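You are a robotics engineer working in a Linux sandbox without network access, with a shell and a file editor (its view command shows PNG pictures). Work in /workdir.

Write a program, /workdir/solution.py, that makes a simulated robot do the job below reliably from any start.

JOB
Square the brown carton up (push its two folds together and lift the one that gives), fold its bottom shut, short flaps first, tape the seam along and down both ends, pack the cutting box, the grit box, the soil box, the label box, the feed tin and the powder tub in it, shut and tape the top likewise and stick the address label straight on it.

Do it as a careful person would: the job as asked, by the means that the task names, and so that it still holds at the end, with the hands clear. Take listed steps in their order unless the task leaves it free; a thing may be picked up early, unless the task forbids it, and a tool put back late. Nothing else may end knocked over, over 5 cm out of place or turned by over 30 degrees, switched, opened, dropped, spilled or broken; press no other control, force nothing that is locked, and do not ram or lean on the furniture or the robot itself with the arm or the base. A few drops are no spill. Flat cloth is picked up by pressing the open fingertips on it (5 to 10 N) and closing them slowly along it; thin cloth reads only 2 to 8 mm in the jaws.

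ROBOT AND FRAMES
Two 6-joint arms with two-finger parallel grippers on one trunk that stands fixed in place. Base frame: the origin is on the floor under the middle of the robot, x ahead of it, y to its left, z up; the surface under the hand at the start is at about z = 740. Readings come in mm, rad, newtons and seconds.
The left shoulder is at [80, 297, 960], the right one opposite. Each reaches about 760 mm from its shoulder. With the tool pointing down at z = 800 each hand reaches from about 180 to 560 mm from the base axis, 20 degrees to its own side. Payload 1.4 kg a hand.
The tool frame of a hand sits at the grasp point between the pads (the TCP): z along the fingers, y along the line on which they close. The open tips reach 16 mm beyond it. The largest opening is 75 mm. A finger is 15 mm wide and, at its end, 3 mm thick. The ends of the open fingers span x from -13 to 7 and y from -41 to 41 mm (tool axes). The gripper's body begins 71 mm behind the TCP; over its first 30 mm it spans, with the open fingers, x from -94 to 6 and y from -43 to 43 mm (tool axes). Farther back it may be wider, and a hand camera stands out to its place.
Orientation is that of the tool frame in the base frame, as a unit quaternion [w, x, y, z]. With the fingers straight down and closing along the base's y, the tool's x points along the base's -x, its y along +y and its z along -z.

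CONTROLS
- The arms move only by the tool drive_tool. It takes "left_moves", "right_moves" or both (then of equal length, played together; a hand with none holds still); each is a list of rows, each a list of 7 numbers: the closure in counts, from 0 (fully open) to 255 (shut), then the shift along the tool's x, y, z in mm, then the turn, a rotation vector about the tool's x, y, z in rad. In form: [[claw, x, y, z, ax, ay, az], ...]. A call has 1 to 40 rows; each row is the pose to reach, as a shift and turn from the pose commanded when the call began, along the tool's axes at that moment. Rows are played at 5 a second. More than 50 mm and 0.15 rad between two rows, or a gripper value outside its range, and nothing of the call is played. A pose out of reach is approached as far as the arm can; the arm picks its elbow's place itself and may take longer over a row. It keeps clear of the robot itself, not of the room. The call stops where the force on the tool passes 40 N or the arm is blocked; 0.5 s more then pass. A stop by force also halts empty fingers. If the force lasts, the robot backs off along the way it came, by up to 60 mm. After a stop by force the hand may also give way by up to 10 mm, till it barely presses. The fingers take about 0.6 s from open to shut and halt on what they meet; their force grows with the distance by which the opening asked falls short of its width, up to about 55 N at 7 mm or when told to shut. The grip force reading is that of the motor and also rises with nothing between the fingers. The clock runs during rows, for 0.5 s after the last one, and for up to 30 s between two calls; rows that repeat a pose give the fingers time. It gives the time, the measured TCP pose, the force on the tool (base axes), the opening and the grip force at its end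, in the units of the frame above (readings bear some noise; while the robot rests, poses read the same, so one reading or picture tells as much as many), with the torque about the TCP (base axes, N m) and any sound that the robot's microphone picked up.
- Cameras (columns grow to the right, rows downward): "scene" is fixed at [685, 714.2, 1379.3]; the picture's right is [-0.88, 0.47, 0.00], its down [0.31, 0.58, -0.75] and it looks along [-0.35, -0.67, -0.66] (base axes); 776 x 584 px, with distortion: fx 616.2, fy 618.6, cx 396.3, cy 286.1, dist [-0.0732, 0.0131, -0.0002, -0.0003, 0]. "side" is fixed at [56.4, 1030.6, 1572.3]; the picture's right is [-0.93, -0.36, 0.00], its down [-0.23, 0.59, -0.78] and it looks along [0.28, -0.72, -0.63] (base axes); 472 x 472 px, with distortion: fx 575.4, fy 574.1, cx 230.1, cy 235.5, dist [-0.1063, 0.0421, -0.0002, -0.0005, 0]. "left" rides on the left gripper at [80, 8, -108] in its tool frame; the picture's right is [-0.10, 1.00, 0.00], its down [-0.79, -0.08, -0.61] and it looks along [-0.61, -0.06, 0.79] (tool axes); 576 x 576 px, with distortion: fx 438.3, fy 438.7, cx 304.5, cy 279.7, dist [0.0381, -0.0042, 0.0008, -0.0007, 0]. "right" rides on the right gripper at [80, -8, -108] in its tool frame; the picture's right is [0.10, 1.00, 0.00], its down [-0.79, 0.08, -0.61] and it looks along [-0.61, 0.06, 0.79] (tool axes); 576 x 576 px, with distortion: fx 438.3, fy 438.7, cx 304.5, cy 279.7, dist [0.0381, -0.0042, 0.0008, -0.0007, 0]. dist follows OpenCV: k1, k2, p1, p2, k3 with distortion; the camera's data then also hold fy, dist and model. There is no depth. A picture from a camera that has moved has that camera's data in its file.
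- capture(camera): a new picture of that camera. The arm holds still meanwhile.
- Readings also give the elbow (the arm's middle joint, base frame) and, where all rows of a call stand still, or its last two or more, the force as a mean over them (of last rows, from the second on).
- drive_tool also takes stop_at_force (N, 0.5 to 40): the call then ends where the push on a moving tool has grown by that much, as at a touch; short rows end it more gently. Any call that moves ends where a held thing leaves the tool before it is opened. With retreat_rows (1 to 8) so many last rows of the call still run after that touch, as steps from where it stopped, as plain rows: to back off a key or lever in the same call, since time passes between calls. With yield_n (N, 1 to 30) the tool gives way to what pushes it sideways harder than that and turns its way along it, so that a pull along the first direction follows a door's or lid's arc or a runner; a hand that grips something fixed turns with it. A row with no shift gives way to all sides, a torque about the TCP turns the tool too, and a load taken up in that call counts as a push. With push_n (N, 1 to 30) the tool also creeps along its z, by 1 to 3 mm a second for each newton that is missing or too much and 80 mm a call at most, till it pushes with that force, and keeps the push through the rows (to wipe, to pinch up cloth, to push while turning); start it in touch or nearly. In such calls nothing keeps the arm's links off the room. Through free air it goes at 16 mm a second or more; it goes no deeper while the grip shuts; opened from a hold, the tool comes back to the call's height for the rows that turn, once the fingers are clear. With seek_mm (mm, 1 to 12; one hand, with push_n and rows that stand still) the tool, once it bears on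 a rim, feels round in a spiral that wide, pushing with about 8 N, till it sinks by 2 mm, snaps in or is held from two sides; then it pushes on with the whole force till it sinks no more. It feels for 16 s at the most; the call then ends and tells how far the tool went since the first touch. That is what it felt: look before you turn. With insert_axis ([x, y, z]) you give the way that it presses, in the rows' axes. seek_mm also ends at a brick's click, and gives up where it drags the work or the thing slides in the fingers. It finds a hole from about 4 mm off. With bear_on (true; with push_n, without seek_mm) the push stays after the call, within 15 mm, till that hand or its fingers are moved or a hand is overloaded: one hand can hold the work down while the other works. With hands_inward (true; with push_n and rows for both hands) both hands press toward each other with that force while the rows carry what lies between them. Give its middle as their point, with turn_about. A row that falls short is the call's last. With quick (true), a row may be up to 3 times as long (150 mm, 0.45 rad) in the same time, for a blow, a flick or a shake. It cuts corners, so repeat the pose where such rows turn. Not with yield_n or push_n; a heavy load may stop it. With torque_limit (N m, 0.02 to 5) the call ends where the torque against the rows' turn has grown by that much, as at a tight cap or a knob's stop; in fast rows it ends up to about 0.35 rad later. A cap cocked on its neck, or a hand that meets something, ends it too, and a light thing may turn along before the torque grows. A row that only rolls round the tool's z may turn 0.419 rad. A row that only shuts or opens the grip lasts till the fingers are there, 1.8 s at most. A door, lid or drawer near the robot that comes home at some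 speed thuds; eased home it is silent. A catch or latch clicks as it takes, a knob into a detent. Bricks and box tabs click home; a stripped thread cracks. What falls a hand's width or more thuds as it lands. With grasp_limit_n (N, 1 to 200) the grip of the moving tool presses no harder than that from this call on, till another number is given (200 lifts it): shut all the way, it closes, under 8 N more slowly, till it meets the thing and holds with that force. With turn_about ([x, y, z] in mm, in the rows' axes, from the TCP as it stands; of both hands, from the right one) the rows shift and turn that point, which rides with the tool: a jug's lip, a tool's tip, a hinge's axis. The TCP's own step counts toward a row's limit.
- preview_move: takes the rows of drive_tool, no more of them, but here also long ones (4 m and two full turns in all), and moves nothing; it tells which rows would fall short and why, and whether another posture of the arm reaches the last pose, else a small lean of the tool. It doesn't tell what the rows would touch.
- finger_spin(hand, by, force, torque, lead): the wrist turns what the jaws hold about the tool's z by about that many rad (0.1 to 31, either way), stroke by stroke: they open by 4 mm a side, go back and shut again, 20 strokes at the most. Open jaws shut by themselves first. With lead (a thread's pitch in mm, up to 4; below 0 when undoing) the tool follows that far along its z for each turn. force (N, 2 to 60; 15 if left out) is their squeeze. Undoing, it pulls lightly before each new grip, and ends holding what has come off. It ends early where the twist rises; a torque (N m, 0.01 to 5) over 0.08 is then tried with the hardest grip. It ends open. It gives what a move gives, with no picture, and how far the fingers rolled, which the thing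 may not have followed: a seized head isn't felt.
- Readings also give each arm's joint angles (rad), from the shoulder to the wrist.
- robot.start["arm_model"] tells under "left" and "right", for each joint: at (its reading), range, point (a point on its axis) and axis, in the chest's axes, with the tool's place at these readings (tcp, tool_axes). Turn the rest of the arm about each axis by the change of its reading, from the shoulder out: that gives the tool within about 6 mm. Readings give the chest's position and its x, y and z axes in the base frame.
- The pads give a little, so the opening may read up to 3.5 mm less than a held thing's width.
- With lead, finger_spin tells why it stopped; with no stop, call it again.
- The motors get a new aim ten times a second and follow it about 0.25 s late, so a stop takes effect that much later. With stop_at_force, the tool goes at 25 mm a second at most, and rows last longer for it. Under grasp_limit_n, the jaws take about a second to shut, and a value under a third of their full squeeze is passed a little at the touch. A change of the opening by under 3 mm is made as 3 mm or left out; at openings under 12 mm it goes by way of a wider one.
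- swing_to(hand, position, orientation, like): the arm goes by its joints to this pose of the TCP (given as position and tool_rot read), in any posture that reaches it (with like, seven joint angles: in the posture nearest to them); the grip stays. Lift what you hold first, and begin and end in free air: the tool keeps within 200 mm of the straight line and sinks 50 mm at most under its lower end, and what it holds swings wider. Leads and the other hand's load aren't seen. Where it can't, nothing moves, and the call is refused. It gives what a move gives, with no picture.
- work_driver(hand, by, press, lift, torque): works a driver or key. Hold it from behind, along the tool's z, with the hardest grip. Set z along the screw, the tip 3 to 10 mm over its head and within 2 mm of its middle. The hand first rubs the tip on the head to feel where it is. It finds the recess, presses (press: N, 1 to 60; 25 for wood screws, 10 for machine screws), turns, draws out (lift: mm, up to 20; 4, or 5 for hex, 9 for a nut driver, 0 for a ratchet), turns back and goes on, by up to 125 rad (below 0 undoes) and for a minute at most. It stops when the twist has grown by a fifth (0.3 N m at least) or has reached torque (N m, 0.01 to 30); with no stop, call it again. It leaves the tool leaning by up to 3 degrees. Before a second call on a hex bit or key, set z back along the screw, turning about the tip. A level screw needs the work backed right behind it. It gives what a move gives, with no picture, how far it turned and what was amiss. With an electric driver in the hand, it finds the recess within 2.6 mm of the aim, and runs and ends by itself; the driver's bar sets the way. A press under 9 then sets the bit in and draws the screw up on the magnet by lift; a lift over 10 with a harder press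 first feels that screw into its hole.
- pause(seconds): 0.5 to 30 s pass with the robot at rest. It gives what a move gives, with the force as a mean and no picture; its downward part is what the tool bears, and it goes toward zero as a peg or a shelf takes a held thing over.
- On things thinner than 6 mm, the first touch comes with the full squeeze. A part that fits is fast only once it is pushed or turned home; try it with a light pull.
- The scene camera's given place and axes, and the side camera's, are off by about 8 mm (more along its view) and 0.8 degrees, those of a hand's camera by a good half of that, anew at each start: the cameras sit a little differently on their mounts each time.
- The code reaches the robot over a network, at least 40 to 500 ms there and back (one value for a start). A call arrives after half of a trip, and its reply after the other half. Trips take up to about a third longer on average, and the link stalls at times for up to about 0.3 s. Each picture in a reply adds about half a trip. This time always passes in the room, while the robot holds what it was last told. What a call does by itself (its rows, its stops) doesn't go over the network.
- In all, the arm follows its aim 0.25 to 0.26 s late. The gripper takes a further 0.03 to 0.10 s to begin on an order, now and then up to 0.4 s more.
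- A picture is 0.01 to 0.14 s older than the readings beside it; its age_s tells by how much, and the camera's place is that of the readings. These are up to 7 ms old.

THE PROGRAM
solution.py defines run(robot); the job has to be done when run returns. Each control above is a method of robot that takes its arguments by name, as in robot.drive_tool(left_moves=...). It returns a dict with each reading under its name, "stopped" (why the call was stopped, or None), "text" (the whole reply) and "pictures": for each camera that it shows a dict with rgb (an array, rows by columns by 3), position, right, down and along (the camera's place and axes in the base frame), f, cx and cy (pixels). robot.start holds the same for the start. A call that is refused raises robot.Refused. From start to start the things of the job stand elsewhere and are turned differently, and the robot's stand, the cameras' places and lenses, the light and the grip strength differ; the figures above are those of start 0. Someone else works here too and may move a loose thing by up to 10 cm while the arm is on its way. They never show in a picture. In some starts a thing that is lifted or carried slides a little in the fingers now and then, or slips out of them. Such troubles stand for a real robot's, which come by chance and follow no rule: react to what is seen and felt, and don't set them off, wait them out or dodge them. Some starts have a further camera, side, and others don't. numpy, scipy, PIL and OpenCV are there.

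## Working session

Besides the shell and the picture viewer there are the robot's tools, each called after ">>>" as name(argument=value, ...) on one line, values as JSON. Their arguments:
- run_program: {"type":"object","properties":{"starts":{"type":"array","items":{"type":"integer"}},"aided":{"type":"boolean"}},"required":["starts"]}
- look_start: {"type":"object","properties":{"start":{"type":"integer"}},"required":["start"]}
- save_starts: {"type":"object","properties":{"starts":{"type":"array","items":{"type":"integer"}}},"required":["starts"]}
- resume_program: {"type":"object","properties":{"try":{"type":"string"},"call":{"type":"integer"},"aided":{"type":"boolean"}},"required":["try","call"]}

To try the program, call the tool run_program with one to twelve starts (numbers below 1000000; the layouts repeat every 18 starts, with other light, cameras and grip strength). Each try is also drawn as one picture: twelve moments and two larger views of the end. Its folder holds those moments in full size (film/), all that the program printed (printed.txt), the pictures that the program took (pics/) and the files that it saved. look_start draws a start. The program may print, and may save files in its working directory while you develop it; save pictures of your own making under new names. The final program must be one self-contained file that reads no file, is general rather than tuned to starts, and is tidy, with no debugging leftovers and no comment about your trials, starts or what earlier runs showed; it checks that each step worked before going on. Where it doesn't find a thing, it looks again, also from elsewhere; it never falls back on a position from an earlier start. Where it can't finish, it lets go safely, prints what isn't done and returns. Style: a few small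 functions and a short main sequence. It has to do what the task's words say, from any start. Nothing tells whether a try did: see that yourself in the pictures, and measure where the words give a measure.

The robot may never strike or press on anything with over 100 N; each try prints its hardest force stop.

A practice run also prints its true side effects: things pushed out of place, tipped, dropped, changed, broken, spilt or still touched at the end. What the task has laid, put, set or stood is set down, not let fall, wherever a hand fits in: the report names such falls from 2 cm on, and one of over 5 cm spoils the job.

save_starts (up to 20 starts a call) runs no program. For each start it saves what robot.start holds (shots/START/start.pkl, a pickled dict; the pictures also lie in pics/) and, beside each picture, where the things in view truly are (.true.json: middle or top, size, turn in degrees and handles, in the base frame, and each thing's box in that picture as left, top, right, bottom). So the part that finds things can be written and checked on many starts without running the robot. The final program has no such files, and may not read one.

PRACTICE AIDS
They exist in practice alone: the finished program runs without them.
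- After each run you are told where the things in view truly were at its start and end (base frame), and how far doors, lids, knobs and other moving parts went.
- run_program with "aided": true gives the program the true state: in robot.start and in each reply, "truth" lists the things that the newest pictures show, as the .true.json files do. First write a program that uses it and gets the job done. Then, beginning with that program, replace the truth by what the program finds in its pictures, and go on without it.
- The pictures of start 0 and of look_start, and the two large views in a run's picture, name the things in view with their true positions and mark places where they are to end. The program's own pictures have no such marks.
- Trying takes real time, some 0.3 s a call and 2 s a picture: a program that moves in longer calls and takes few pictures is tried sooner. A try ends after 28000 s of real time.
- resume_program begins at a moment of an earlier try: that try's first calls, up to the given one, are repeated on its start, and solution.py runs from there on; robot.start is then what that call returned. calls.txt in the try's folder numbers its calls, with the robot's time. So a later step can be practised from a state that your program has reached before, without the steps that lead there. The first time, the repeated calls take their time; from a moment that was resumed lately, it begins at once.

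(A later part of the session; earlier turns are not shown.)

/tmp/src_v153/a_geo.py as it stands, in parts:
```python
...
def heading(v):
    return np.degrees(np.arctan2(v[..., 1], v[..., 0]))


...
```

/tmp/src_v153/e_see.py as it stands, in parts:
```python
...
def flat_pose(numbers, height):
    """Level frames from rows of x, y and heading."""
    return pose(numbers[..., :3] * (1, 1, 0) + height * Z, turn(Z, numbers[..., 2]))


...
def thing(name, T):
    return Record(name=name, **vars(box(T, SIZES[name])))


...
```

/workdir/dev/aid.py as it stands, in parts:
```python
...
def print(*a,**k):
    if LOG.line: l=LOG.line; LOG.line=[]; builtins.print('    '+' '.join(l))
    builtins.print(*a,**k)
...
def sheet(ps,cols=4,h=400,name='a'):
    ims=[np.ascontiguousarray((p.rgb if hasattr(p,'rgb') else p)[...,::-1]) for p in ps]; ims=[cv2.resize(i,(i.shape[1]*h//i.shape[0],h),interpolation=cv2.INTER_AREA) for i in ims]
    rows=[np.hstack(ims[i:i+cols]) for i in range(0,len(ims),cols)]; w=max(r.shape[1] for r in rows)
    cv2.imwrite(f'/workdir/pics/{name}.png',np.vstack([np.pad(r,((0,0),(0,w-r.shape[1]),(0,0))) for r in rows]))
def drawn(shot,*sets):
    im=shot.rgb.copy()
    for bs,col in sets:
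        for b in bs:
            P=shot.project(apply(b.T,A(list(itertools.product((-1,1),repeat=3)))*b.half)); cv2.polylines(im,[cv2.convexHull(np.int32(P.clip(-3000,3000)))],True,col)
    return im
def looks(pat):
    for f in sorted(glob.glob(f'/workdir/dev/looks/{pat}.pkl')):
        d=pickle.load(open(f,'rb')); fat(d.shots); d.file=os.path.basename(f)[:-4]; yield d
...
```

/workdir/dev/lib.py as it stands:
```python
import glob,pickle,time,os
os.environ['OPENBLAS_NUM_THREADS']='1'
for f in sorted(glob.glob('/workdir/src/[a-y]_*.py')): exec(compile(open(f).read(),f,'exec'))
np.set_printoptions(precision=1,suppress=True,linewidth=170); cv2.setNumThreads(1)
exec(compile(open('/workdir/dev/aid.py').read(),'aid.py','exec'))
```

>>> run_program(starts=[42,43,44,45,46,49], aided=true)

```text
start 42: the program ran to its end; ended at 1225 s after 665 calls; force stops 0; side effects: none; picture: runs/153_start42/film.png
truly, at the start (base frame, mm): brown carton middle [325.0, 15.0, 742.0], turned -90.0 degrees; cutting box middle [208.0, 409.0, 760.0], turned 83.0 degrees; brown carton inside top [280.0, 15.0, 828.0], turned -90.0 degrees; grit box middle [230.0, 225.0, 759.0], turned 0.0 degrees; soil box middle [389.0, 348.0, 760.0], turned 179.0 degrees; label box middle [424.0, 193.0, 752.0], turned 152.0 degrees; feed tin middle [524.0, 159.0, 759.0], turned 12.0 degrees; powder tub middle [535.0, 385.0, 760.0], turned 158.0 degrees; address label middle [550.0, -210.0, 815.0], turned -90.0 degrees; brown carton front bottom flap middle [231.0, 15.0, 742.0], turned to 0.0 degrees (shut 90.0, open 0.0); brown carton left bottom flap middle [235.0, 50.0, 749.0], turned to 0.0 degrees (shut 90.0, open 0.0); brown carton left wall middle [325.0, 50.0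, 749.0], turned to 2.0 degrees (shut 90.0, open 0.0); brown carton back bottom flap middle [231.0, -155.0, 752.0], turned to 0.0 degrees (shut 90.0, open 0.0); brown carton back wall middle [325.0, -155.0, 752.0], turned to 178.0 degrees (shut 90.0, open 0.0); brown carton front top flap middle [419.0, 15.0, 742.0], turned to 0.0 degrees (shut 90.0, open 0.0); brown carton left top flap middle [415.0, 50.0, 749.0], turned to 0.0 degrees (shut 90.0, open 0.0)
truly, at the end (base frame, mm): brown carton middle [479.0, 47.0, 792.0], turned -84.0 degrees; address label middle [432.0, 45.0, 845.0], turned 6.0 degrees; green tape gun middle [354.0, -408.0, 769.0], turned 10.0 degrees; brown carton left top flap middle [382.0, 118.0, 839.0], turned to 89.7 degrees (shut 90.0, open 0.0); brown carton left wall middle [379.0, 161.0, 792.0], turned to 91.7 degrees (shut 90.0, open 0.0); brown carton back top flap middle [348.0, 38.0, 843.0], turned to 89.9 degrees (shut 90.0, open 0.0); brown carton right top flap middle [402.0, -38.0, 839.0], turned to 89.7 degrees (shut 90.0, open 0.0); brown carton right wall middle [406.0, -81.0, 792.0], turned to 91.7 degrees (shut 90.0, open 0.0); brown carton back wall middle [306.0, 33.0, 792.0], turned to 88.3 degrees (shut 90.0, open 0.0); brown carton front top flap middle [436.0, 42.0, 843.0], turned to 90.0 degrees (shut 90.0, open 0.0)
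truly, parts that move: brown carton front bottom flap turns from 90 (shut) to 0 (open) degrees: 0 at the start, -2.7 to 90.4 on the way, 90 at the end; brown carton left bottom flap turns from 90 (shut) to 0 (open) degrees: 0 at the start, 0 to 151.8 on the way, 89.7 at the end; brown carton left wall turns from 90 (shut) to 0 (open) degrees: 2 at the start, 2 to 135 on the way, 91.7 at the end; brown carton back bottom flap turns from 90 (shut) to 0 (open) degrees: 0 at the start, -1.9 to 90.3 on the way, 90 at the end; brown carton back wall turns from 90 (shut) to 0 (open) degrees: 178 at the start, 45 to 178 on the way, 88.3 at the end; brown carton front top flap turns from 90 (shut) to 0 (open) degrees: 0 at the start, 0 to 90.3 on the way, 90 at the end; brown carton left top flap turns from 90 (shut) to 0 (open) degrees: 0 at the start, -2.1 to 125.8 on the way, 89.7 at the end; brown carton back top flap turns from 90 (shut) to 0 (open) degrees: 0 at the start, 0 to 90.3 on the way, 89.9 at the end

start 43: the program ran to its end; ended at 1249 s after 674 calls; force stops 0; side effects: none; picture: runs/153_start43/film.png
truly, at the start (base frame, mm): brown carton middle [433.0, 44.0, 742.0], turned -104.0 degrees; cutting box middle [296.0, 263.0, 760.0], turned 123.0 degrees; brown carton inside top [390.0, 55.0, 828.0], turned -104.0 degrees; grit box middle [475.0, 398.0, 759.0], turned -86.0 degrees; soil box middle [392.0, 247.0, 760.0], turned 89.0 degrees; label box middle [250.0, 163.0, 752.0], turned 169.0 degrees; feed tin middle [603.0, 365.0, 759.0], turned 42.0 degrees; powder tub middle [500.0, 240.0, 760.0], turned -151.0 degrees; address label middle [625.0, -250.0, 815.0], turned -87.0 degrees; brown carton back bottom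 flap middle [302.0, -98.0, 752.0], turned to 0.0 degrees (shut 90.0, open 0.0); brown carton front bottom flap middle [342.0, 67.0, 742.0], turned to 0.0 degrees (shut 90.0, open 0.0); brown carton left bottom flap middle [354.0, 100.0, 749.0], turned to 0.0 degrees (shut 90.0, open 0.0); brown carton back wall middle [393.0, -121.0, 752.0], turned to 178.0 degrees (shut 90.0, open 0.0); brown carton left wall middle [442.0, 79.0, 749.0], turned to 2.0 degrees (shut 90.0, open 0.0); brown carton back top flap middle [484.0, -143.0, 752.0], turned to 0.0 degrees (shut 90.0, open 0.0); brown carton front top flap middle [525.0, 22.0, 742.0], turned to 0.0 degrees (shut 90.0, open 0.0)
truly, at the end (base frame, mm): brown carton middle [471.0, 17.0, 792.0], turned -84.0 degrees; address label middle [429.0, 9.0, 845.0], turned 7.0 degrees; brown carton left top flap middle [378.0, 85.0, 839.0], turned to 89.9 degrees (shut 90.0, open 0.0); brown carton left wall middle [372.0, 128.0, 792.0], turned to 88.8 degrees (shut 90.0, open 0.0); brown carton right top flap middle [393.0, -72.0, 839.0], turned to 89.9 degrees (shut 90.0, open 0.0); brown carton right wall middle [398.0, -115.0, 792.0], turned to 88.8 degrees (shut 90.0, open 0.0); green tape gun middle [456.0, -421.0, 769.0], turned -6.0 degrees; brown carton back top flap middle [342.0, 0.0, 843.0], turned to 89.9 degrees (shut 90.0, open 0.0); brown carton front top flap middle [428.0, 13.0, 843.0], turned to 90.2 degrees (shut 90.0, open 0.0); brown carton back wall middle [299.0, -4.0, 792.0], turned to 91.2 degrees (shut 90.0, open 0.0)
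truly, parts that move: brown carton back bottom flap turns from 90 (shut) to 0 (open) degrees: 0 at the start, -1.4 to 90.4 on the way, 90 at the end; brown carton front bottom flap turns from 90 (shut) to 0 (open) degrees: 0 at the start, -1.6 to 90.4 on the way, 90 at the end; brown carton left bottom flap turns from 90 (shut) to 0 (open) degrees: 0 at the start, 0 to 155.6 on the way, 89.7 at the end; brown carton back wall turns from 90 (shut) to 0 (open) degrees: 178 at the start, 45 to 178 on the way, 91.2 at the end; brown carton left wall turns from 90 (shut) to 0 (open) degrees: 2 at the start, 2 to 135 on the way, 88.8 at the end; brown carton back top flap turns from 90 (shut) to 0 (open) degrees: 0 at the start, 0 to 90.3 on the way, 89.9 at the end; brown carton front top flap turns from 90 (shut) to 0 (open) degrees: 0 at the start, 0 to 90.3 on the way, 90.2 at the end; brown carton right bottom flap turns from 90 (shut) to 0 (open) degrees: -0 at the start, -0 to 154.7 on the way, 89.7 at the end

start 44: the program ran to its end; ended at 1541 s after 879 calls; force stops 0; side effects: none; picture: runs/153_start44/film.png
truly, at the start (base frame, mm): brown carton middle [486.0, -33.0, 742.0], turned -108.0 degrees; cutting box middle [404.0, 311.0, 760.0], turned 5.0 degrees; brown carton inside top [444.0, -19.0, 828.0], turned -108.0 degrees; grit box middle [399.0, 203.0, 759.0], turned -82.0 degrees; soil box middle [487.0, 405.0, 760.0], turned -9.0 degrees; label box middle [524.0, 255.0, 752.0], turned 12.0 degrees; feed tin middle [362.0, 410.0, 759.0], turned 39.0 degrees; powder tub middle [618.0, 302.0, 760.0], turned 150.0 degrees; address label middle [658.0, -227.0, 815.0], turned -101.0 degrees; brown carton back bottom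 flap middle [344.0, -165.0, 752.0], turned to 0.0 degrees (shut 90.0, open 0.0); brown carton front bottom flap middle [397.0, -4.0, 742.0], turned to 0.0 degrees (shut 90.0, open 0.0); brown carton left bottom flap middle [412.0, 28.0, 749.0], turned to 0.0 degrees (shut 90.0, open 0.0); brown carton back wall middle [433.0, -194.0, 752.0], turned to 178.0 degrees (shut 90.0, open 0.0); brown carton left wall middle [497.0, 0.0, 749.0], turned to 2.0 degrees (shut 90.0, open 0.0); brown carton back top flap middle [522.0, -224.0, 752.0], turned to 0.0 degrees (shut 90.0, open 0.0); brown carton front top flap middle [575.0, -62.0, 742.0], turned to 0.0 degrees (shut 90.0, open 0.0)
truly, at the end (base frame, mm): brown carton middle [519.0, 65.0, 792.0], turned -83.0 degrees; address label middle [471.0, 58.0, 845.0], turned 8.0 degrees; brown carton left top flap middle [424.0, 132.0, 839.0], turned to 89.9 degrees (shut 90.0, open 0.0); brown carton left wall middle [418.0, 175.0, 792.0], turned to 89.3 degrees (shut 90.0, open 0.0); brown carton back top flap middle [389.0, 48.0, 843.0], turned to 89.9 degrees (shut 90.0, open 0.0); brown carton back wall middle [347.0, 42.0, 792.0], turned to 90.7 degrees (shut 90.0, open 0.0); brown carton front top flap middle [476.0, 60.0, 843.0], turned to 90.2 degrees (shut 90.0, open 0.0); brown carton right top flap middle [442.0, -24.0, 839.0], turned to 89.9 degrees (shut 90.0, open 0.0); brown carton right wall middle [447.0, -67.0, 792.0], turned to 89.3 degrees (shut 90.0, open 0.0)
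truly, parts that move: brown carton back bottom flap turns from 90 (shut) to 0 (open) degrees: 0 at the start, -2.7 to 90.5 on the way, 90 at the end; brown carton front bottom flap turns from 90 (shut) to 0 (open) degrees: 0 at the start, -4 to 90.5 on the way, 90 at the end; brown carton left bottom flap turns from 90 (shut) to 0 (open) degrees: 0 at the start, 0 to 155.5 on the way, 89.8 at the end; brown carton back wall turns from 90 (shut) to 0 (open) degrees: 178 at the start, 45 to 178 on the way, 90.7 at the end; brown carton left wall turns from 90 (shut) to 0 (open) degrees: 2 at the start, 2 to 135 on the way, 89.3 at the end; brown carton back top flap turns from 90 (shut) to 0 (open) degrees: 0 at the start, -0.1 to 90.3 on the way, 89.9 at the end; brown carton front top flap turns from 90 (shut) to 0 (open) degrees: 0 at the start, -0.8 to 90.3 on the way, 90.2 at the end; brown carton right bottom flap turns from 90 (shut) to 0 (open) degrees: -0 at the start, -0 to 155.6 on the way, 89.7 at the end

start 45: the program ran to its end; ended at 1399 s after 654 calls; force stops 0; side effects: none; picture: runs/153_start45/film.png
truly, at the start (base frame, mm): brown carton middle [426.0, 5.0, 742.0], turned -95.0 degrees; cutting box middle [416.0, 270.0, 760.0], turned 87.0 degrees; brown carton inside top [381.0, 9.0, 828.0], turned -95.0 degrees; grit box middle [380.0, 394.0, 759.0], turned -21.0 degrees; soil box middle [521.0, 325.0, 760.0], turned -108.0 degrees; label box middle [645.0, 331.0, 752.0], turned 131.0 degrees; feed tin middle [634.0, 173.0, 759.0], turned -127.0 degrees; powder tub middle [761.0, 382.0, 760.0], turned 107.0 degrees; address label middle [736.0, -245.0, 815.0], turned -95.0 degrees; brown carton front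 bottom flap middle [332.0, 14.0, 742.0], turned to 0.0 degrees (shut 90.0, open 0.0); brown carton left bottom flap middle [339.0, 48.0, 749.0], turned to 0.0 degrees (shut 90.0, open 0.0); brown carton back bottom flap middle [317.0, -156.0, 752.0], turned to 0.0 degrees (shut 90.0, open 0.0); brown carton left wall middle [429.0, 40.0, 749.0], turned to 2.0 degrees (shut 90.0, open 0.0); brown carton right bottom flap middle [318.0, -191.0, 745.0], turned to -0.0 degrees (shut 90.0, open 0.0); brown carton back wall middle [411.0, -164.0, 752.0], turned to 178.0 degrees (shut 90.0, open 0.0); brown carton right wall middle [408.0, -199.0, 745.0], turned to 2.0 degrees (shut 90.0, open 0.0)
truly, at the end (base frame, mm): brown carton middle [500.0, 21.0, 792.0], turned -83.0 degrees; address label middle [457.0, 15.0, 845.0], turned 7.0 degrees; brown carton left top flap middle [405.0, 87.0, 839.0], turned to 89.9 degrees (shut 90.0, open 0.0); brown carton left wall middle [399.0, 130.0, 792.0], turned to 89.3 degrees (shut 90.0, open 0.0); brown carton right top flap middle [424.0, -69.0, 839.0], turned to 89.9 degrees (shut 90.0, open 0.0); brown carton right wall middle [429.0, -112.0, 792.0], turned to 89.3 degrees (shut 90.0, open 0.0); brown carton back top flap middle [371.0, 3.0, 843.0], turned to 89.9 degrees (shut 90.0, open 0.0); green tape gun middle [517.0, -388.0, 769.0], turned 9.0 degrees; brown carton back wall middle [328.0, -2.0, 792.0], turned to 90.7 degrees (shut 90.0, open 0.0); brown carton front top flap middle [457.0, 16.0, 843.0], turned to 90.2 degrees (shut 90.0, open 0.0)
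truly, parts that move: brown carton front bottom flap turns from 90 (shut) to 0 (open) degrees: 0 at the start, -4.1 to 90.5 on the way, 90 at the end; brown carton left bottom flap turns from 90 (shut) to 0 (open) degrees: 0 at the start, 0 to 158.1 on the way, 89.8 at the end; brown carton back bottom flap turns from 90 (shut) to 0 (open) degrees: 0 at the start, -2.4 to 90.5 on the way, 90 at the end; brown carton left wall turns from 90 (shut) to 0 (open) degrees: 2 at the start, 2 to 101.7 on the way, 89.3 at the end; brown carton right bottom flap turns from 90 (shut) to 0 (open) degrees: -0 at the start, -0 to 150.5 on the way, 89.7 at the end; brown carton back wall turns from 90 (shut) to 0 (open) degrees: 178 at the start, 45 to 178 on the way, 90.7 at the end; brown carton right wall turns from 90 (shut) to 0 (open) degrees: 2 at the start, 2 to 135 on the way, 89.3 at the end; brown carton back top flap turns from 90 (shut) to 0 (open) degrees: 0 at the start, 0 to 90.3 on the way, 89.9 at the end

start 46: the program ran to its end; ended at 1175 s after 689 calls; force stops 1, the hardest at 45 N; side effects: pk carton left top is still touched; pk carton right top is still touched; picture: runs/153_start46/film.png
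truly, at the start (base frame, mm): brown carton middle [451.0, -159.0, 742.0], turned -103.0 degrees; cutting box middle [323.0, 193.0, 760.0], turned 44.0 degrees; brown carton inside top [408.0, -149.0, 828.0], turned -103.0 degrees; grit box middle [359.0, 61.0, 759.0], turned 5.0 degrees; soil box middle [485.0, 51.0, 760.0], turned -71.0 degrees; label box middle [461.0, 162.0, 752.0], turned -23.0 degrees; feed tin middle [563.0, 178.0, 759.0], turned -150.0 degrees; powder tub middle [715.0, 197.0, 760.0], turned 168.0 degrees; address label middle [654.0, -393.0, 815.0], turned -88.0 degrees; brown carton front bottom flap middle [360.0, -138.0, 742.0], turned to 0.0 degrees (shut 90.0, open 0.0); brown carton left bottom flap middle [372.0, -105.0, 749.0], turned to 0.0 degrees (shut 90.0, open 0.0); brown carton back bottom flap middle [322.0, -304.0, 752.0], turned to 0.0 degrees (shut 90.0, open 0.0); brown carton left wall middle [459.0, -125.0, 749.0], turned to 2.0 degrees (shut 90.0, open 0.0); brown carton back wall middle [413.0, -325.0, 752.0], turned to 178.0 degrees (shut 90.0, open 0.0); brown carton front top flap middle [543.0, -181.0, 742.0], turned to 0.0 degrees (shut 90.0, open 0.0); brown carton left top flap middle [547.0, -145.0, 749.0], turned to 0.0 degrees (shut 90.0, open 0.0)
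truly, at the end (base frame, mm): brown carton middle [492.0, 1.0, 792.0], turned -41.0 degrees; cutting box middle [370.0, -77.0, 767.0], turned -38.0 degrees; brown carton inside top [436.0, -65.0, 748.0], turned -41.0 degrees; grit box middle [454.0, -6.0, 765.0], turned -42.0 degrees; soil box middle [446.0, -143.0, 767.0], turned -46.0 degrees; label box middle [413.0, -55.0, 758.0], turned -36.0 degrees; feed tin middle [500.0, -57.0, 766.0], turned -172.0 degrees; powder tub middle [514.0, -112.0, 767.0], turned 166.0 degrees; address label middle [654.0, -393.0, 815.0], turned -88.0 degrees; brown carton right top flap middle [524.0, -141.0, 882.0], turned to 2.5 degrees (shut 90.0, open 0.0); brown carton right wall middle [525.0, -143.0, 792.0], turned to 92.1 degrees (shut 90.0, open 0.0); brown carton left top flap middle [342.0, 16.0, 882.0], turned to 1.5 degrees (shut 90.0, open 0.0); brown carton right bottom flap middle [494.0, -113.0, 745.0], turned to 89.7 degrees (shut 90.0, open 0.0); brown carton left wall middle [341.0, 17.0, 792.0], turned to 92.1 degrees (shut 90.0, open 0.0); brown carton back top flap middle [382.0, -117.0, 884.0], turned to 16.3 degrees (shut 90.0, open 0.0); brown carton front top flap middle [492.0, 1.0, 886.0], turned to 0.4 degrees (shut 90.0, open 0.0)
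truly, parts that move: brown carton front bottom flap turns from 90 (shut) to 0 (open) degrees: 0 at the start, -2.9 to 90.4 on the way, 90 at the end; brown carton left bottom flap turns from 90 (shut) to 0 (open) degrees: 0 at the start, 0 to 157.6 on the way, 89.7 at the end; brown carton back bottom flap turns from 90 (shut) to 0 (open) degrees: 0 at the start, -2.4 to 90.4 on the way, 90 at the end; brown carton left wall turns from 90 (shut) to 0 (open) degrees: 2 at the start, 2 to 135 on the way, 92.1 at the end; brown carton back wall turns from 90 (shut) to 0 (open) degrees: 178 at the start, 45 to 178 on the way, 87.9 at the end; brown carton front top flap turns from 90 (shut) to 0 (open) degrees: 0 at the start, 0 to 0.5 on the way, 0.4 at the end; brown carton left top flap turns from 90 (shut) to 0 (open) degrees: 0 at the start, -7 to 1.6 on the way, 1.5 at the end; brown carton right bottom flap turns from 90 (shut) to 0 (open) degrees: -0 at the start, -0 to 154.2 on the way, 89.7 at the end

start 49: the program ran to its end; ended at 875 s after 379 calls; force stops 0; side effects: none; picture: runs/153_start49/film.png
truly, at the start (base frame, mm): brown carton middle [525.0, -135.0, 742.0], turned -90.0 degrees; cutting box middle [449.0, 236.0, 760.0], turned 109.0 degrees; brown carton inside top [480.0, -135.0, 828.0], turned -90.0 degrees; grit box middle [453.0, 90.0, 759.0], turned 177.0 degrees; soil box middle [636.0, 256.0, 760.0], turned 85.0 degrees; label box middle [370.0, 52.0, 752.0], turned -86.0 degrees; feed tin middle [598.0, 145.0, 759.0], turned -66.0 degrees; powder tub middle [729.0, 236.0, 760.0], turned 57.0 degrees; address label middle [750.0, -360.0, 815.0], turned -90.0 degrees; brown carton front bottom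 flap middle [431.0, -135.0, 742.0], turned to 0.0 degrees (shut 90.0, open 0.0); brown carton left bottom flap middle [435.0, -100.0, 749.0], turned to 0.0 degrees (shut 90.0, open 0.0); brown carton back bottom flap middle [431.0, -305.0, 752.0], turned to 0.0 degrees (shut 90.0, open 0.0); brown carton right bottom flap middle [435.0, -340.0, 745.0], turned to -0.0 degrees (shut 90.0, open 0.0); brown carton left wall middle [525.0, -100.0, 749.0], turned to 2.0 degrees (shut 90.0, open 0.0); brown carton back wall middle [525.0, -305.0, 752.0], turned to 178.0 degrees (shut 90.0, open 0.0); brown carton right wall middle [525.0, -340.0, 745.0], turned to 2.0 degrees (shut 90.0, open 0.0)
truly, at the end (base frame, mm): brown carton middle [536.0, 55.0, 836.0], turned -38.0 degrees; cutting box middle [449.0, 236.0, 760.0], turned 109.0 degrees; brown carton inside top [492.0, -1.0, 770.0], turned -38.0 degrees; grit box middle [501.0, 124.0, 759.0], turned -180.0 degrees; soil box middle [636.0, 256.0, 760.0], turned 85.0 degrees; label box middle [363.0, 161.0, 752.0], turned -89.0 degrees; feed tin middle [598.0, 145.0, 759.0], turned -66.0 degrees; powder tub middle [729.0, 236.0, 760.0], turned 57.0 degrees; address label middle [750.0, -360.0, 815.0], turned -90.0 degrees; brown carton left top flap middle [371.0, 48.0, 900.0], turned to -0.1 degrees (shut 90.0, open 0.0); brown carton front top flap middle [521.0, 35.0, 927.0], turned to 0.5 degrees (shut 90.0, open 0.0); brown carton back top flap middle [412.0, -91.0, 881.0], turned to 1.0 degrees (shut 90.0, open 0.0); brown carton left wall middle [386.0, 67.0, 813.0], turned to 92.1 degrees (shut 90.0, open 0.0); brown carton right top flap middle [562.0, -103.0, 900.0], turned to 0.1 degrees (shut 90.0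, open 0.0); brown carton left bottom flap middle [427.0, 49.0, 768.0], turned to 90.0 degrees (shut 90.0, open 0.0); brown carton front bottom flap middle [519.0, 33.0, 776.0], turned to 90.3 degrees (shut 90.0, open 0.0)
truly, parts that move: brown carton front bottom flap turns from 90 (shut) to 0 (open) degrees: 0 at the start, -3 to 90.4 on the way, 90.3 at the end; brown carton left bottom flap turns from 90 (shut) to 0 (open) degrees: 0 at the start, 0 to 157.5 on the way, 90 at the end; brown carton back bottom flap turns from 90 (shut) to 0 (open) degrees: 0 at the start, -2.2 to 90.4 on the way, 90.3 at the end; brown carton right bottom flap turns from 90 (shut) to 0 (open) degrees: -0 at the start, -0 to 155.1 on the way, 90 at the end; brown carton left wall turns from 90 (shut) to 0 (open) degrees: 2 at the start, 2 to 99.4 on the way, 92.1 at the end; brown carton back wall turns from 90 (shut) to 0 (open) degrees: 178 at the start, 45 to 178 on the way, 87.9 at the end; brown carton right wall turns from 90 (shut) to 0 (open) degrees: 2 at the start, 2 to 135 on the way, 92.1 at the end; brown carton right top flap turns from 90 (shut) to 0 (open) degrees: -0 at the start, -0 to 0.1 on the way, 0.1 at the end
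```

```bash
cd /workdir; mkdir -p /tmp/logs153; cp dev/log* /tmp/logs153; python3 dev/show.py | cut -c1-1300
```

```text
c61 at 313 -68 h90 k2 | guess 117 -47 0 r0 | seen 0 0 0 r0 k0 q76/26 
=== 06--1532 ['scene', 'side'] 2 near 170 |0@62 [tape gu 64 e7 3 1 q38/1] |1@78 |2@124 pinch:35 |3@146 routel:15 |4@166 router:20 [T] |5@234 |6@270 cuttl:10 [cutting 378 e16 34 -16 q17/1] gritl>:15 gritl:10 [grit bo 451 e1 -21 0 q22/1] |7@481 |8@501 router:15 [T] |9@581 [tape gu 600 e7 3 2 q37/1] |10@614 [label 4 -2 1 12 q55] [label 0 1 0 q62]
DONE  end @665 sim 1224
=== 10-1567 ['scene', 'side'] 3 near 265 |0@56 |1@110  tip:29 |2@156 |3@179 |4@199 [T] |5@270  c286 at 359 -82 h129 k92 f[91 90 93 90 0 0 0 0] | guess 53 22 0 r9 | seen 2 1 0 r1 k0 q69/4 <289 l-body> <292 l-body> |6@307 [soil bo 363 e-39 -2 0 q39/1] cuttl:11 gritr:11 router:24 [grip grit box 60/52] [grit bo 431 e-92 67 83 q14/3] [grit bo 435 e-84 -51 19 q12/6] [grit bo 435 e-142 -156 -45 q21/6] router:160 c441 at 428 -70 h137 k92 f[90 90 90 90 0 1 1 0] | guess -15 16 0 r4 | seen 5 -6 0 r3 k0 f[0 0 1 1] q68/4 powdl:11 gritr:46 router:21 [astray right 20 28 43 10] [astray right 17 26 43 10] [astray right 15 26 45 9] [astray right 13 27 45 9]
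Trouble: the right arm does not get where it should gritl>:22 routel:36 [grit bo 513 e-88 -112 46 q23/1] [grit bo 517 e-135 -141 -45 q13/3] [grit bo 521 e-134 -67 -45 q14/6] router:23 router:92 |7@573 
Trouble: a flap does not give c591 at 376 -41 h135 k92 f[90 90 90 90 1 16 1 0] | guess 36 -10 0 r4 | seen 0 1 0 r0 k0 f[0 1 -2 0] q59/4 <617 stopped in row 4 (left hand): at 45 N> <620 left hand joint 4 at its end (1 is at the shoulder)> <623 left hand joint 4 at its end (1 is at the shoulder)> <627 left hand joint 4 at its end (1 is at the shoulder)> <631 left hand joint 4 at its end (1 is at the shoulder)> <633 left hand joint 4 at its end (1 is at the shoulder)> <636 left hand joint 4 at its end (1 is at the shoulder)> <638 left hand joint 4 at its end (1 is at the shoulder)> <641 left hand joint 4 at its end (1 is at the shoulder)> <643 left hand joint 4 at its end (1 is at the shoulder)> <646 left hand joint 4 at its end (1 is at the shoulder)> <648 left hand joint 4 at its end (1 is at the shoulder)>
Trouble: the left arm does not get where it should <651 left hand joint 4 at its end (1 is at the shoulder)> <653 left hand joint 4 at its end (1 is at the shoulder)> <656 left hand joint 4 at its end (1 is at the shoulder)> <658 left hand joint 4 at its end (1 is at the shoulder)> <661 left hand joint 4 at its end (1 is at the shoulder)> <663 left hand joint 4 at its end (1 is at the shoulder)> <666 left hand joint 4 at its end (1 is at the shoulder)> <668 left hand joint 4 at its end (1 is at the shoulder)>
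Trouble: the left arm does not get where it should <671 left hand joint 4 at its end (1 is at the shoulder)> <673 left hand joint 4 at its end (1 is at the shoulder)> <676 left hand joint 4 at its end (1 is at the shoulder)> <678 left hand joint 4 at its end (1 is at the shoulder)> <681 left hand joint 4 at its end (1 is at the shoulder)> <683 left hand joint 4 at its end (1 is at the shoulder)> <686 left hand joint 4 at its end (1 is at the shoulder)> <688 left hand joint 4 at its end (1 is at the shoulder)>
Trouble: the left arm does not get where it should
FAILED 689 Failed('"fold in" failed four times') end @689 sim 1175
=== 07-5000 ['scene', 'side'] 2 near 205 |0@56 |1@73 |2@119 |3@143 |4@163 [T] |5@233 |6@271 label>:18 <317 the left forearm leant on something, up to 13 N> <318 the left forearm leant on something, up to 21 N> <319 the left forearm leant on something, up to 23 N> <320 the left forearm leant on something, up to 22 N> [label b 337 e27 26 -90 q21/1] cuttl:10 gritl:10 gritl:10 [grit bo 459 e2 -22 -8 q20/1] |7@489 |8@509 [T] |9@589 |10@622 [label 5 1 -1 12 q69] [label -2 -2 1 q57]
DONE  end @674 sim 1249
=== 09-1396 ['scene', 'side'] 3 near 294 |0@56 |1@75 |2@120 |3@142  c160 at 414 -60 h140 k88 f[93 -1 95 -2 0 0 0 1] | guess 2 -3 0 r1 | seen 2 0 0 r2 k2 f[28 0 11 2] q63/4 |4@161 [T] |5@234  c253 at 413 -66 h139 k89 f[92 90 93 90 0 1 0 0] | guess -1 6 0 r1 | seen 4 2 0 r0 k0 q71/4 |6@272 label>:11 [astray left -5 0 -17 3] cuttl:13 gritl:11 powdl:12 [feel 22] |7@469 |8@490 tip:16 [T] |9@567 |10@602 [label 5 1 0 13 q43] [label 2 -4 0 q41]
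DONE  end @654 sim 1399
=== 13-2602 ['scene', 'side'] 2 near 346 |0@56 [label b 76 e-25 -28 88 q25/1] <88 r-arm> <91 r-arm> |1@119 |2@163 |3@185 |4@206  [T] |5@274 tip:10 c290 at 377 -94 h152 k92 f[91 90 92 90 0 0 0 0] | guess 55 34 0 r14 | seen 3 1 0 r0 k1 q77/4  c307 at 477 -10 h141 k92 f[90 90 90 90 0 1 0 0] | guess -45 -50 -21 r16 | seen -3 -10 -21 r16 k-0 f[1 -15 -7 -6] q40/4 c307 at 477 -10 h141 k92 f[90 90 90 90 0 1 0 0] | guess -45 -50 -21 r16 | seen -3 -10 -21 r16 k-1 f[1 -15 -10 -6] q38/4 c313 at 477 -10 h141 k92 f[90 90 90 90 0 1 0 0] | guess -45 -50 -21 r16 | seen -3 -7 -21 r15 k-1 f[2 -16 -8 2] q40/8 c313 at 477 -10 h141 k92 f[90 90 90 90 0 1 0 0] | guess -45 -50 -21 r16 | seen -4 -8 -21 r15 k-1 f[2 -14 -7 -13] q38/8 c319 at 477 -10 h141 k92 f[90 90 90 90 0 1 0 0] | guess -45 -50 -21 r16 | seen -4 -7 -21 r15 k-1 f[2 -16 -9 -12] q39/12 c319 at 477 -10 h141 k92 f[90 90 90 90 0 1 0 0] | guess -45 -50 -21 r16 | seen -3 -5 -21 r15 k-1 f[3 -17 -10 -10] q40/12
Trouble: the carton is not seen c327 at 477 -10 h141 k92 f[90 90 90 90 0 1 0 0] | guess -45 -50 -21 r16 | seen -5 -9 -21 r15 k-1 f[1 -15 -6 2] q39/4 c327 at 477 -10 h141 k92 f[90 90 90 90 0 1 0 0] | guess -45 -50 -21 r16 | seen -5 -9 -21 r15 k-1 f[0 -14 -6 -7] q40/4 c333 at 477 -10 h141 k92 f[90 90 90 90 0 1 0 0] | guess -45 -50 -21 r16 | seen -3 -6 -21 r15 k-1 f[2 -16 -8 -7] q41/8 c333 at 477 -10 h141 k92 f[90 90 90 90 0 1 0 0] | guess -45 -50 -21 r16 | seen -3 -4 -21 r15 k-1 f[-4 -17 -9 -11] q39/8 c339 at 477 -10 h141 k92 f[90 90 90 90 0 1 0 0] | guess -45 -50 -21 r16 | seen -2 -5 -21 r15 k-1 f[4 -17 -9 9] q39/12 c339 at 477 -10 h141 k92 f[90 90 90 90 0 1 0 0] | guess -45 -50 -21 r16 | seen -3 -5 -21 r15 k-1 f[3 -17 -9 10] q38/12
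Trouble: the carton is not seen c347 at 477 -10 h141 k92 f[90 90 90 90 0 1 0 0] | guess -45 -50 -21 r16 | seen -4 -9 -21 r15 k-1 f[2 -15 -6 -7] q40/4 c347 at 477 -10 h141 k92 f[90 90 90 90 0 1 0 0] | guess -45 -50 -21 r16 | seen -4 -8 -21 r15 k-1 f[-4 -15 -7 -14] q39/4 c353 at 477 -10 h141 k92 f[90 90 90 90 0 1 0 0] | guess -45 -50 -21 r16 | seen -3 -5 -21 r16 k-1 f[3 -18 -10 -11] q40/8 c353 at 477 -10 h141 k92 f[90 90 90 90 0 1 0 0] | guess -45 -50 -21 r16 | seen -3 -6 -21 r15 k-1 f[2 -17 -8 -12] q41/8 c359 at 477 -10 h141 k92 f[90 90 90 90 0 1 0 0] | guess -45 -50 -21 r16 | seen -3 -6 -21 r15 k-1 f[2 -16 -8 -11] q39/12 c359 at 477 -10 h141 k92 f[90 90 90 90 0 1 0 0] | guess -45 -50 -21 r16 | seen -3 -5 -21 r15 k-1 f[3 -17 -9 -11] q39/12
Trouble: the carton is not seen c367 at 477 -10 h141 k92 f[90 90 90 90 0 1 0 0] | guess -45 -50 -21 r16 | seen -4 -8 -21 r15 k-1 f[2 -16 -7 12] q40/4 c367 at 477 -10 h141 k92 f[90 90 90 90 0 1 0 0] | guess -45 -50 -21 r16 | seen -4 -8 -21 r15 k-1 f[1 -16 -7 14] q40/4 c373 at 477 -10 h141 k92 f[90 90 90 90 0 1 0 0] | guess -45 -50 -21 r16 | seen -3 -5 -21 r15 k-1 f[2 -17 -9 -11] q41/8 c373 at 477 -10 h141 k92 f[90 90 90 90 0 1 0 0] | guess -45 -50 -21 r16 | seen -3 -5 -21 r15 k-1 f[-6 -17 -8 10] q40/8 c379 at 477 -10 h141 k92 f[90 90 90 90 0 1 0 0] | guess -45 -50 -21 r16 | seen -3 -5 -21 r15 k-1 f[3 -17 -9 -13] q39/12 c379 at 477 -10 h141 k92 f[90 90 90 90 0 1 0 0] | guess -45 -50 -21 r16 | seen -2 -4 -21 r16 k-1 f[6 -18 -12 -10] q40/12
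Trouble: the carton is not seen
FAILED 379 Failed('"turn over" failed four times') end @379 sim 874
=== 08-5974 ['scene', 'side'] 3 near 325 |0@56 |1@75 [ahead 2 2] [ahead 34 -13] [ahead 62 -27] [ahead 2 3] [ahead 34 -12] [ahead 62 -27] <149 stopped in row 12 (right hand): the arm was blocked> [ahead 2 13] c158 at 412 -98 h77 k2 | guess 4 -33 -1 r4 | seen 0 0 -1 r0 k0 q78/4 <178 stopped in row 12 (right hand): the arm was blocked> [ahead 2 13] c187 at 406 -95 h77 k2 | guess 2 -32 -1 r3 | seen 0 -1 -1 r0 k0 q79/4 <207 stopped in row 12 (right hand): the arm was blocked> [ahead 2 13] c216 at 407 -103 h76 k2 | guess 5 -30 -1 r4 | seen 0 0 -1 r0 k0 q79/4 <236 stopped in row 12 (right hand): the arm was blocked> [ahead 2 13] <256 stopped in row 12 (right hand): the arm was blocked> [ahead 2 13] c265 at 413 -93 h76 k2 | guess 2 -32 -1 r4 | seen 0 0 -1 r0 k0 q80/4
Trouble: the carton does not stay square [ahead 2 1] [ahead 34 -13] [ahead 62 -33] |2@339 |3@363 |4@384 [T] |5@454 tip:13 |6@492 [grip label box 0/34] soill:25 cuttl:44 gritl:28 |7@690 |8@710 tip:10 [T] |9@791 |10@825 [label 6 0 0 13 q69] [label 0 3 1 q75]
DONE  end @879 sim 1541
```

View /workdir/runs/153_start46/film.png

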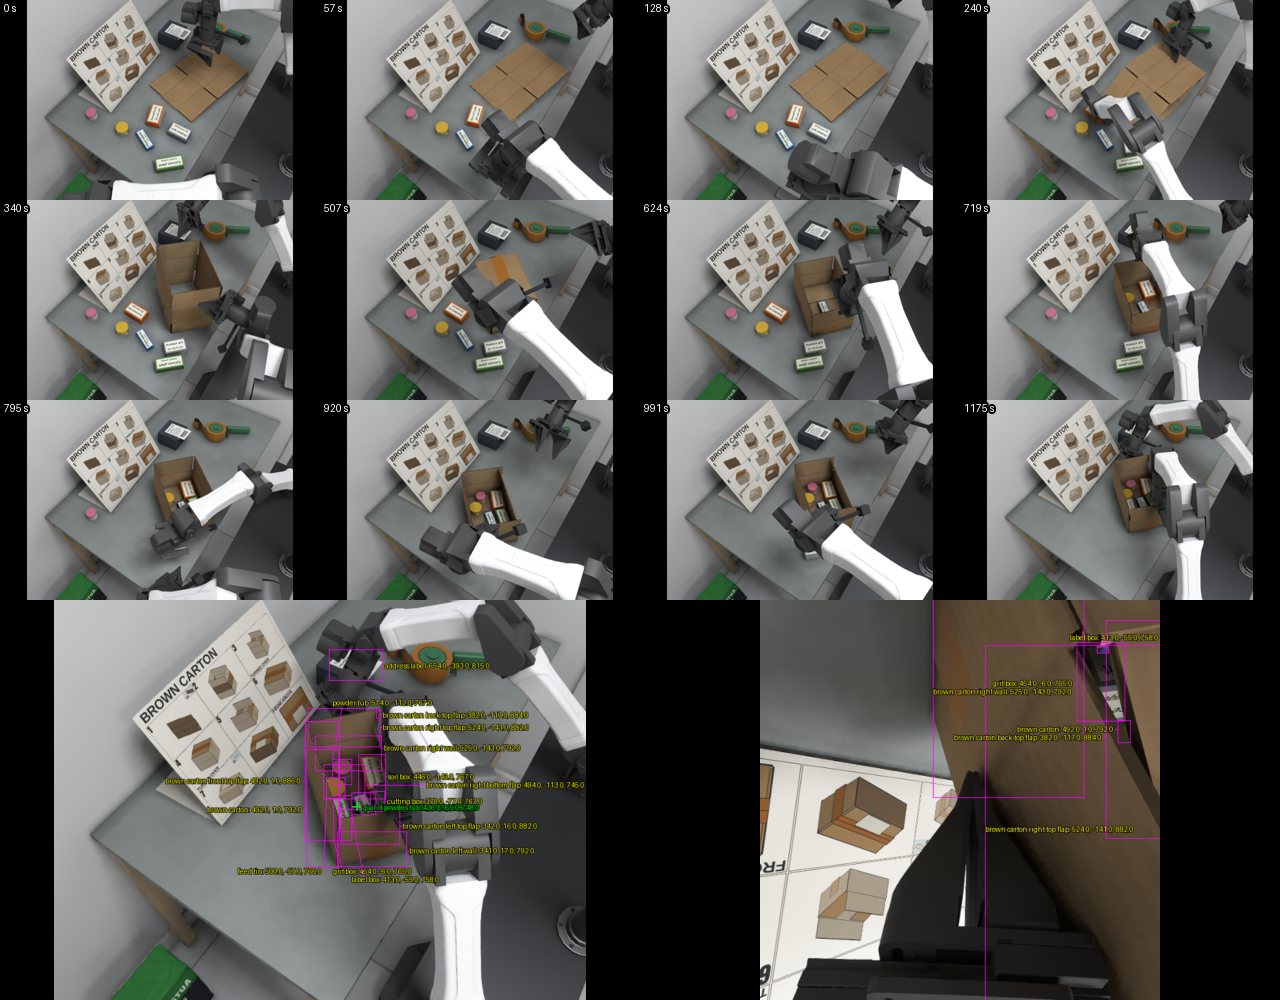

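```bash
cd /workdir; f=$(grep -l '=== 10-1567' dev/log*); sed -n '/^6 pack/,/Trouble: the left/p' $f | cut -c1-900 | head -20; sed -n 612,630p runs/153_start46/calls.txt | cut -c1-220
```

```text
6 pack @307
    label:7 c333 feedl:7 c360 soill:7 [soil bo 363 e-39 -2 0 q39/1] c390 cuttl:11 c418 gritr:11 router:24 [grip grit box 60/52] [grit bo 431 e-92 67 83 q14/3] [grit bo 435 e-84 -51 19 q12/6] [grit bo 435 e-142 -156 -45 q21/6] router:160
  c441 at 428 -70 h137 k92 f[90 90 90 90 0 1 1 0] | guess -15 16 0 r4 | seen 5 -6 0 r3 k0 f[0 0 1 1] q68/4
    c457 powdl:11 c485 gritr:46 router:21 [astray right 20 28 43 10] [astray right 17 26 43 10] [astray right 15 26 45 9] [astray right 13 27 45 9]
Trouble: the right arm does not get where it should
    c509(429 20 h137 k92 f0 16 -1 0) gritl>:22 routel:36 [grit bo 513 e-88 -112 46 q23/1] [grit bo 517 e-135 -141 -45 q13/3] [grit bo 521 e-134 -67 -45 q14/6] c527 c544 gritr:8 router:23 router:92 c572
7 fold_in @573
    tip:6 tip:5 tip:6 tip:5
Trouble: a flap does not give
  c591 at 376 -41 h135 k92 f[90 90 90 90 1 16 1 0] | guess 36 -10 0 r4 | seen 0 1 0 r0 k0 f[0 1 -2 0] q59/4
    c608 tip:5 tip:5 tip:5 tip:5 <617 stopped in row 4 (left hand): at 45 N> <620 left hand joint 4 at its end (1 is at the shoulder)> <623 left hand joint 4 at its end (1 is at the shoulder)> <627 left hand joint 4 at its end (1 is at the shoulder)> <631 left hand joint 4 at its end (1 is at the shoulder)> <633 left hand joint 4 at its end (1 is at the shoulder)> <636 left hand joint 4 at its end (1 is at the shoulder)> <638 left hand joint 4 at its end (1 is at the shoulder)> <641 left hand joint 4 at its end (1 is at the shoulder)> <643 left hand joint 4 at its end (1 is at the shoulder)> <646 left hand joint 4 at its end (1 is at the shoulder)> <648 left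 hand joint 4 at its end (1 is at the shoulder)>
Trouble: the left arm does not get where it should
612 1132.1 s drive_tool
613 1133.1 s drive_tool
614 1134.4 s drive_tool
615 1136.4 s drive_tool
616 1138.4 s drive_tool
617 1140.0 s drive_tool
618 1140.9 s swing_to
619 1141.8 s drive_tool
620 1142.8 s swing_to
621 1143.6 s drive_tool
622 1144.5 s swing_to
623 1150.0 s pause
624 1150.8 s drive_tool
625 1151.7 s swing_to
626 1152.7 s drive_tool
627 1153.6 s drive_tool
628 1154.6 s drive_tool
629 1155.5 s drive_tool
630 1156.5 s drive_tool
```

```bash
cd /workdir/dev; ls looks | grep '^10-1567_0[45]' | grep thing | head -20; cat > t21.py <<'E'
from lib import *
ims=[]
for d in list(looks('10-1567_042*thing'))+list(looks('10-1567_0435*thing'))+list(looks('10-1567_0513*thing')):
    print(d.file,d.name,d.found,d.quality,pos(d.true),heading(d.true[:3,0]),[s.name for s in d.shots])
    for s in d.shots: ims.append(drawn(s,([thing(d.name,d.true)],(0,255,0)),([thing(d.name,flat_pose(d.found,759))],(255,0,0))))
sheet(ims,cols=4,h=380)
E
python3 t21.py
```

```text
10-1567_0421_thing.pkl
10-1567_0431_thing.pkl
10-1567_0435_thing.pkl
10-1567_0460_thing.pkl
10-1567_0513_thing.pkl
10-1567_0517_thing.pkl
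10-1567_0521_thing.pkl
10-1567_0547_thing.pkl
10-1567_0421_thing grit box [338.2 122.7  45.3] 0.43794718655672943 [336.  122.8 759. ] -135.18328997497062 ['right']
10-1567_0435_thing grit box [196.2 -34.5   1.5] 0.20677242607905946 [338.  121.8 759. ] -133.18328997496874 ['left', 'scene', 'side', 'left', 'scene', 'side']
10-1567_0513_thing grit box [242.6  21.1  90.6] 0.23203648220409046 [331.  132.8 759. ] -135.18328997497062 ['left']
```

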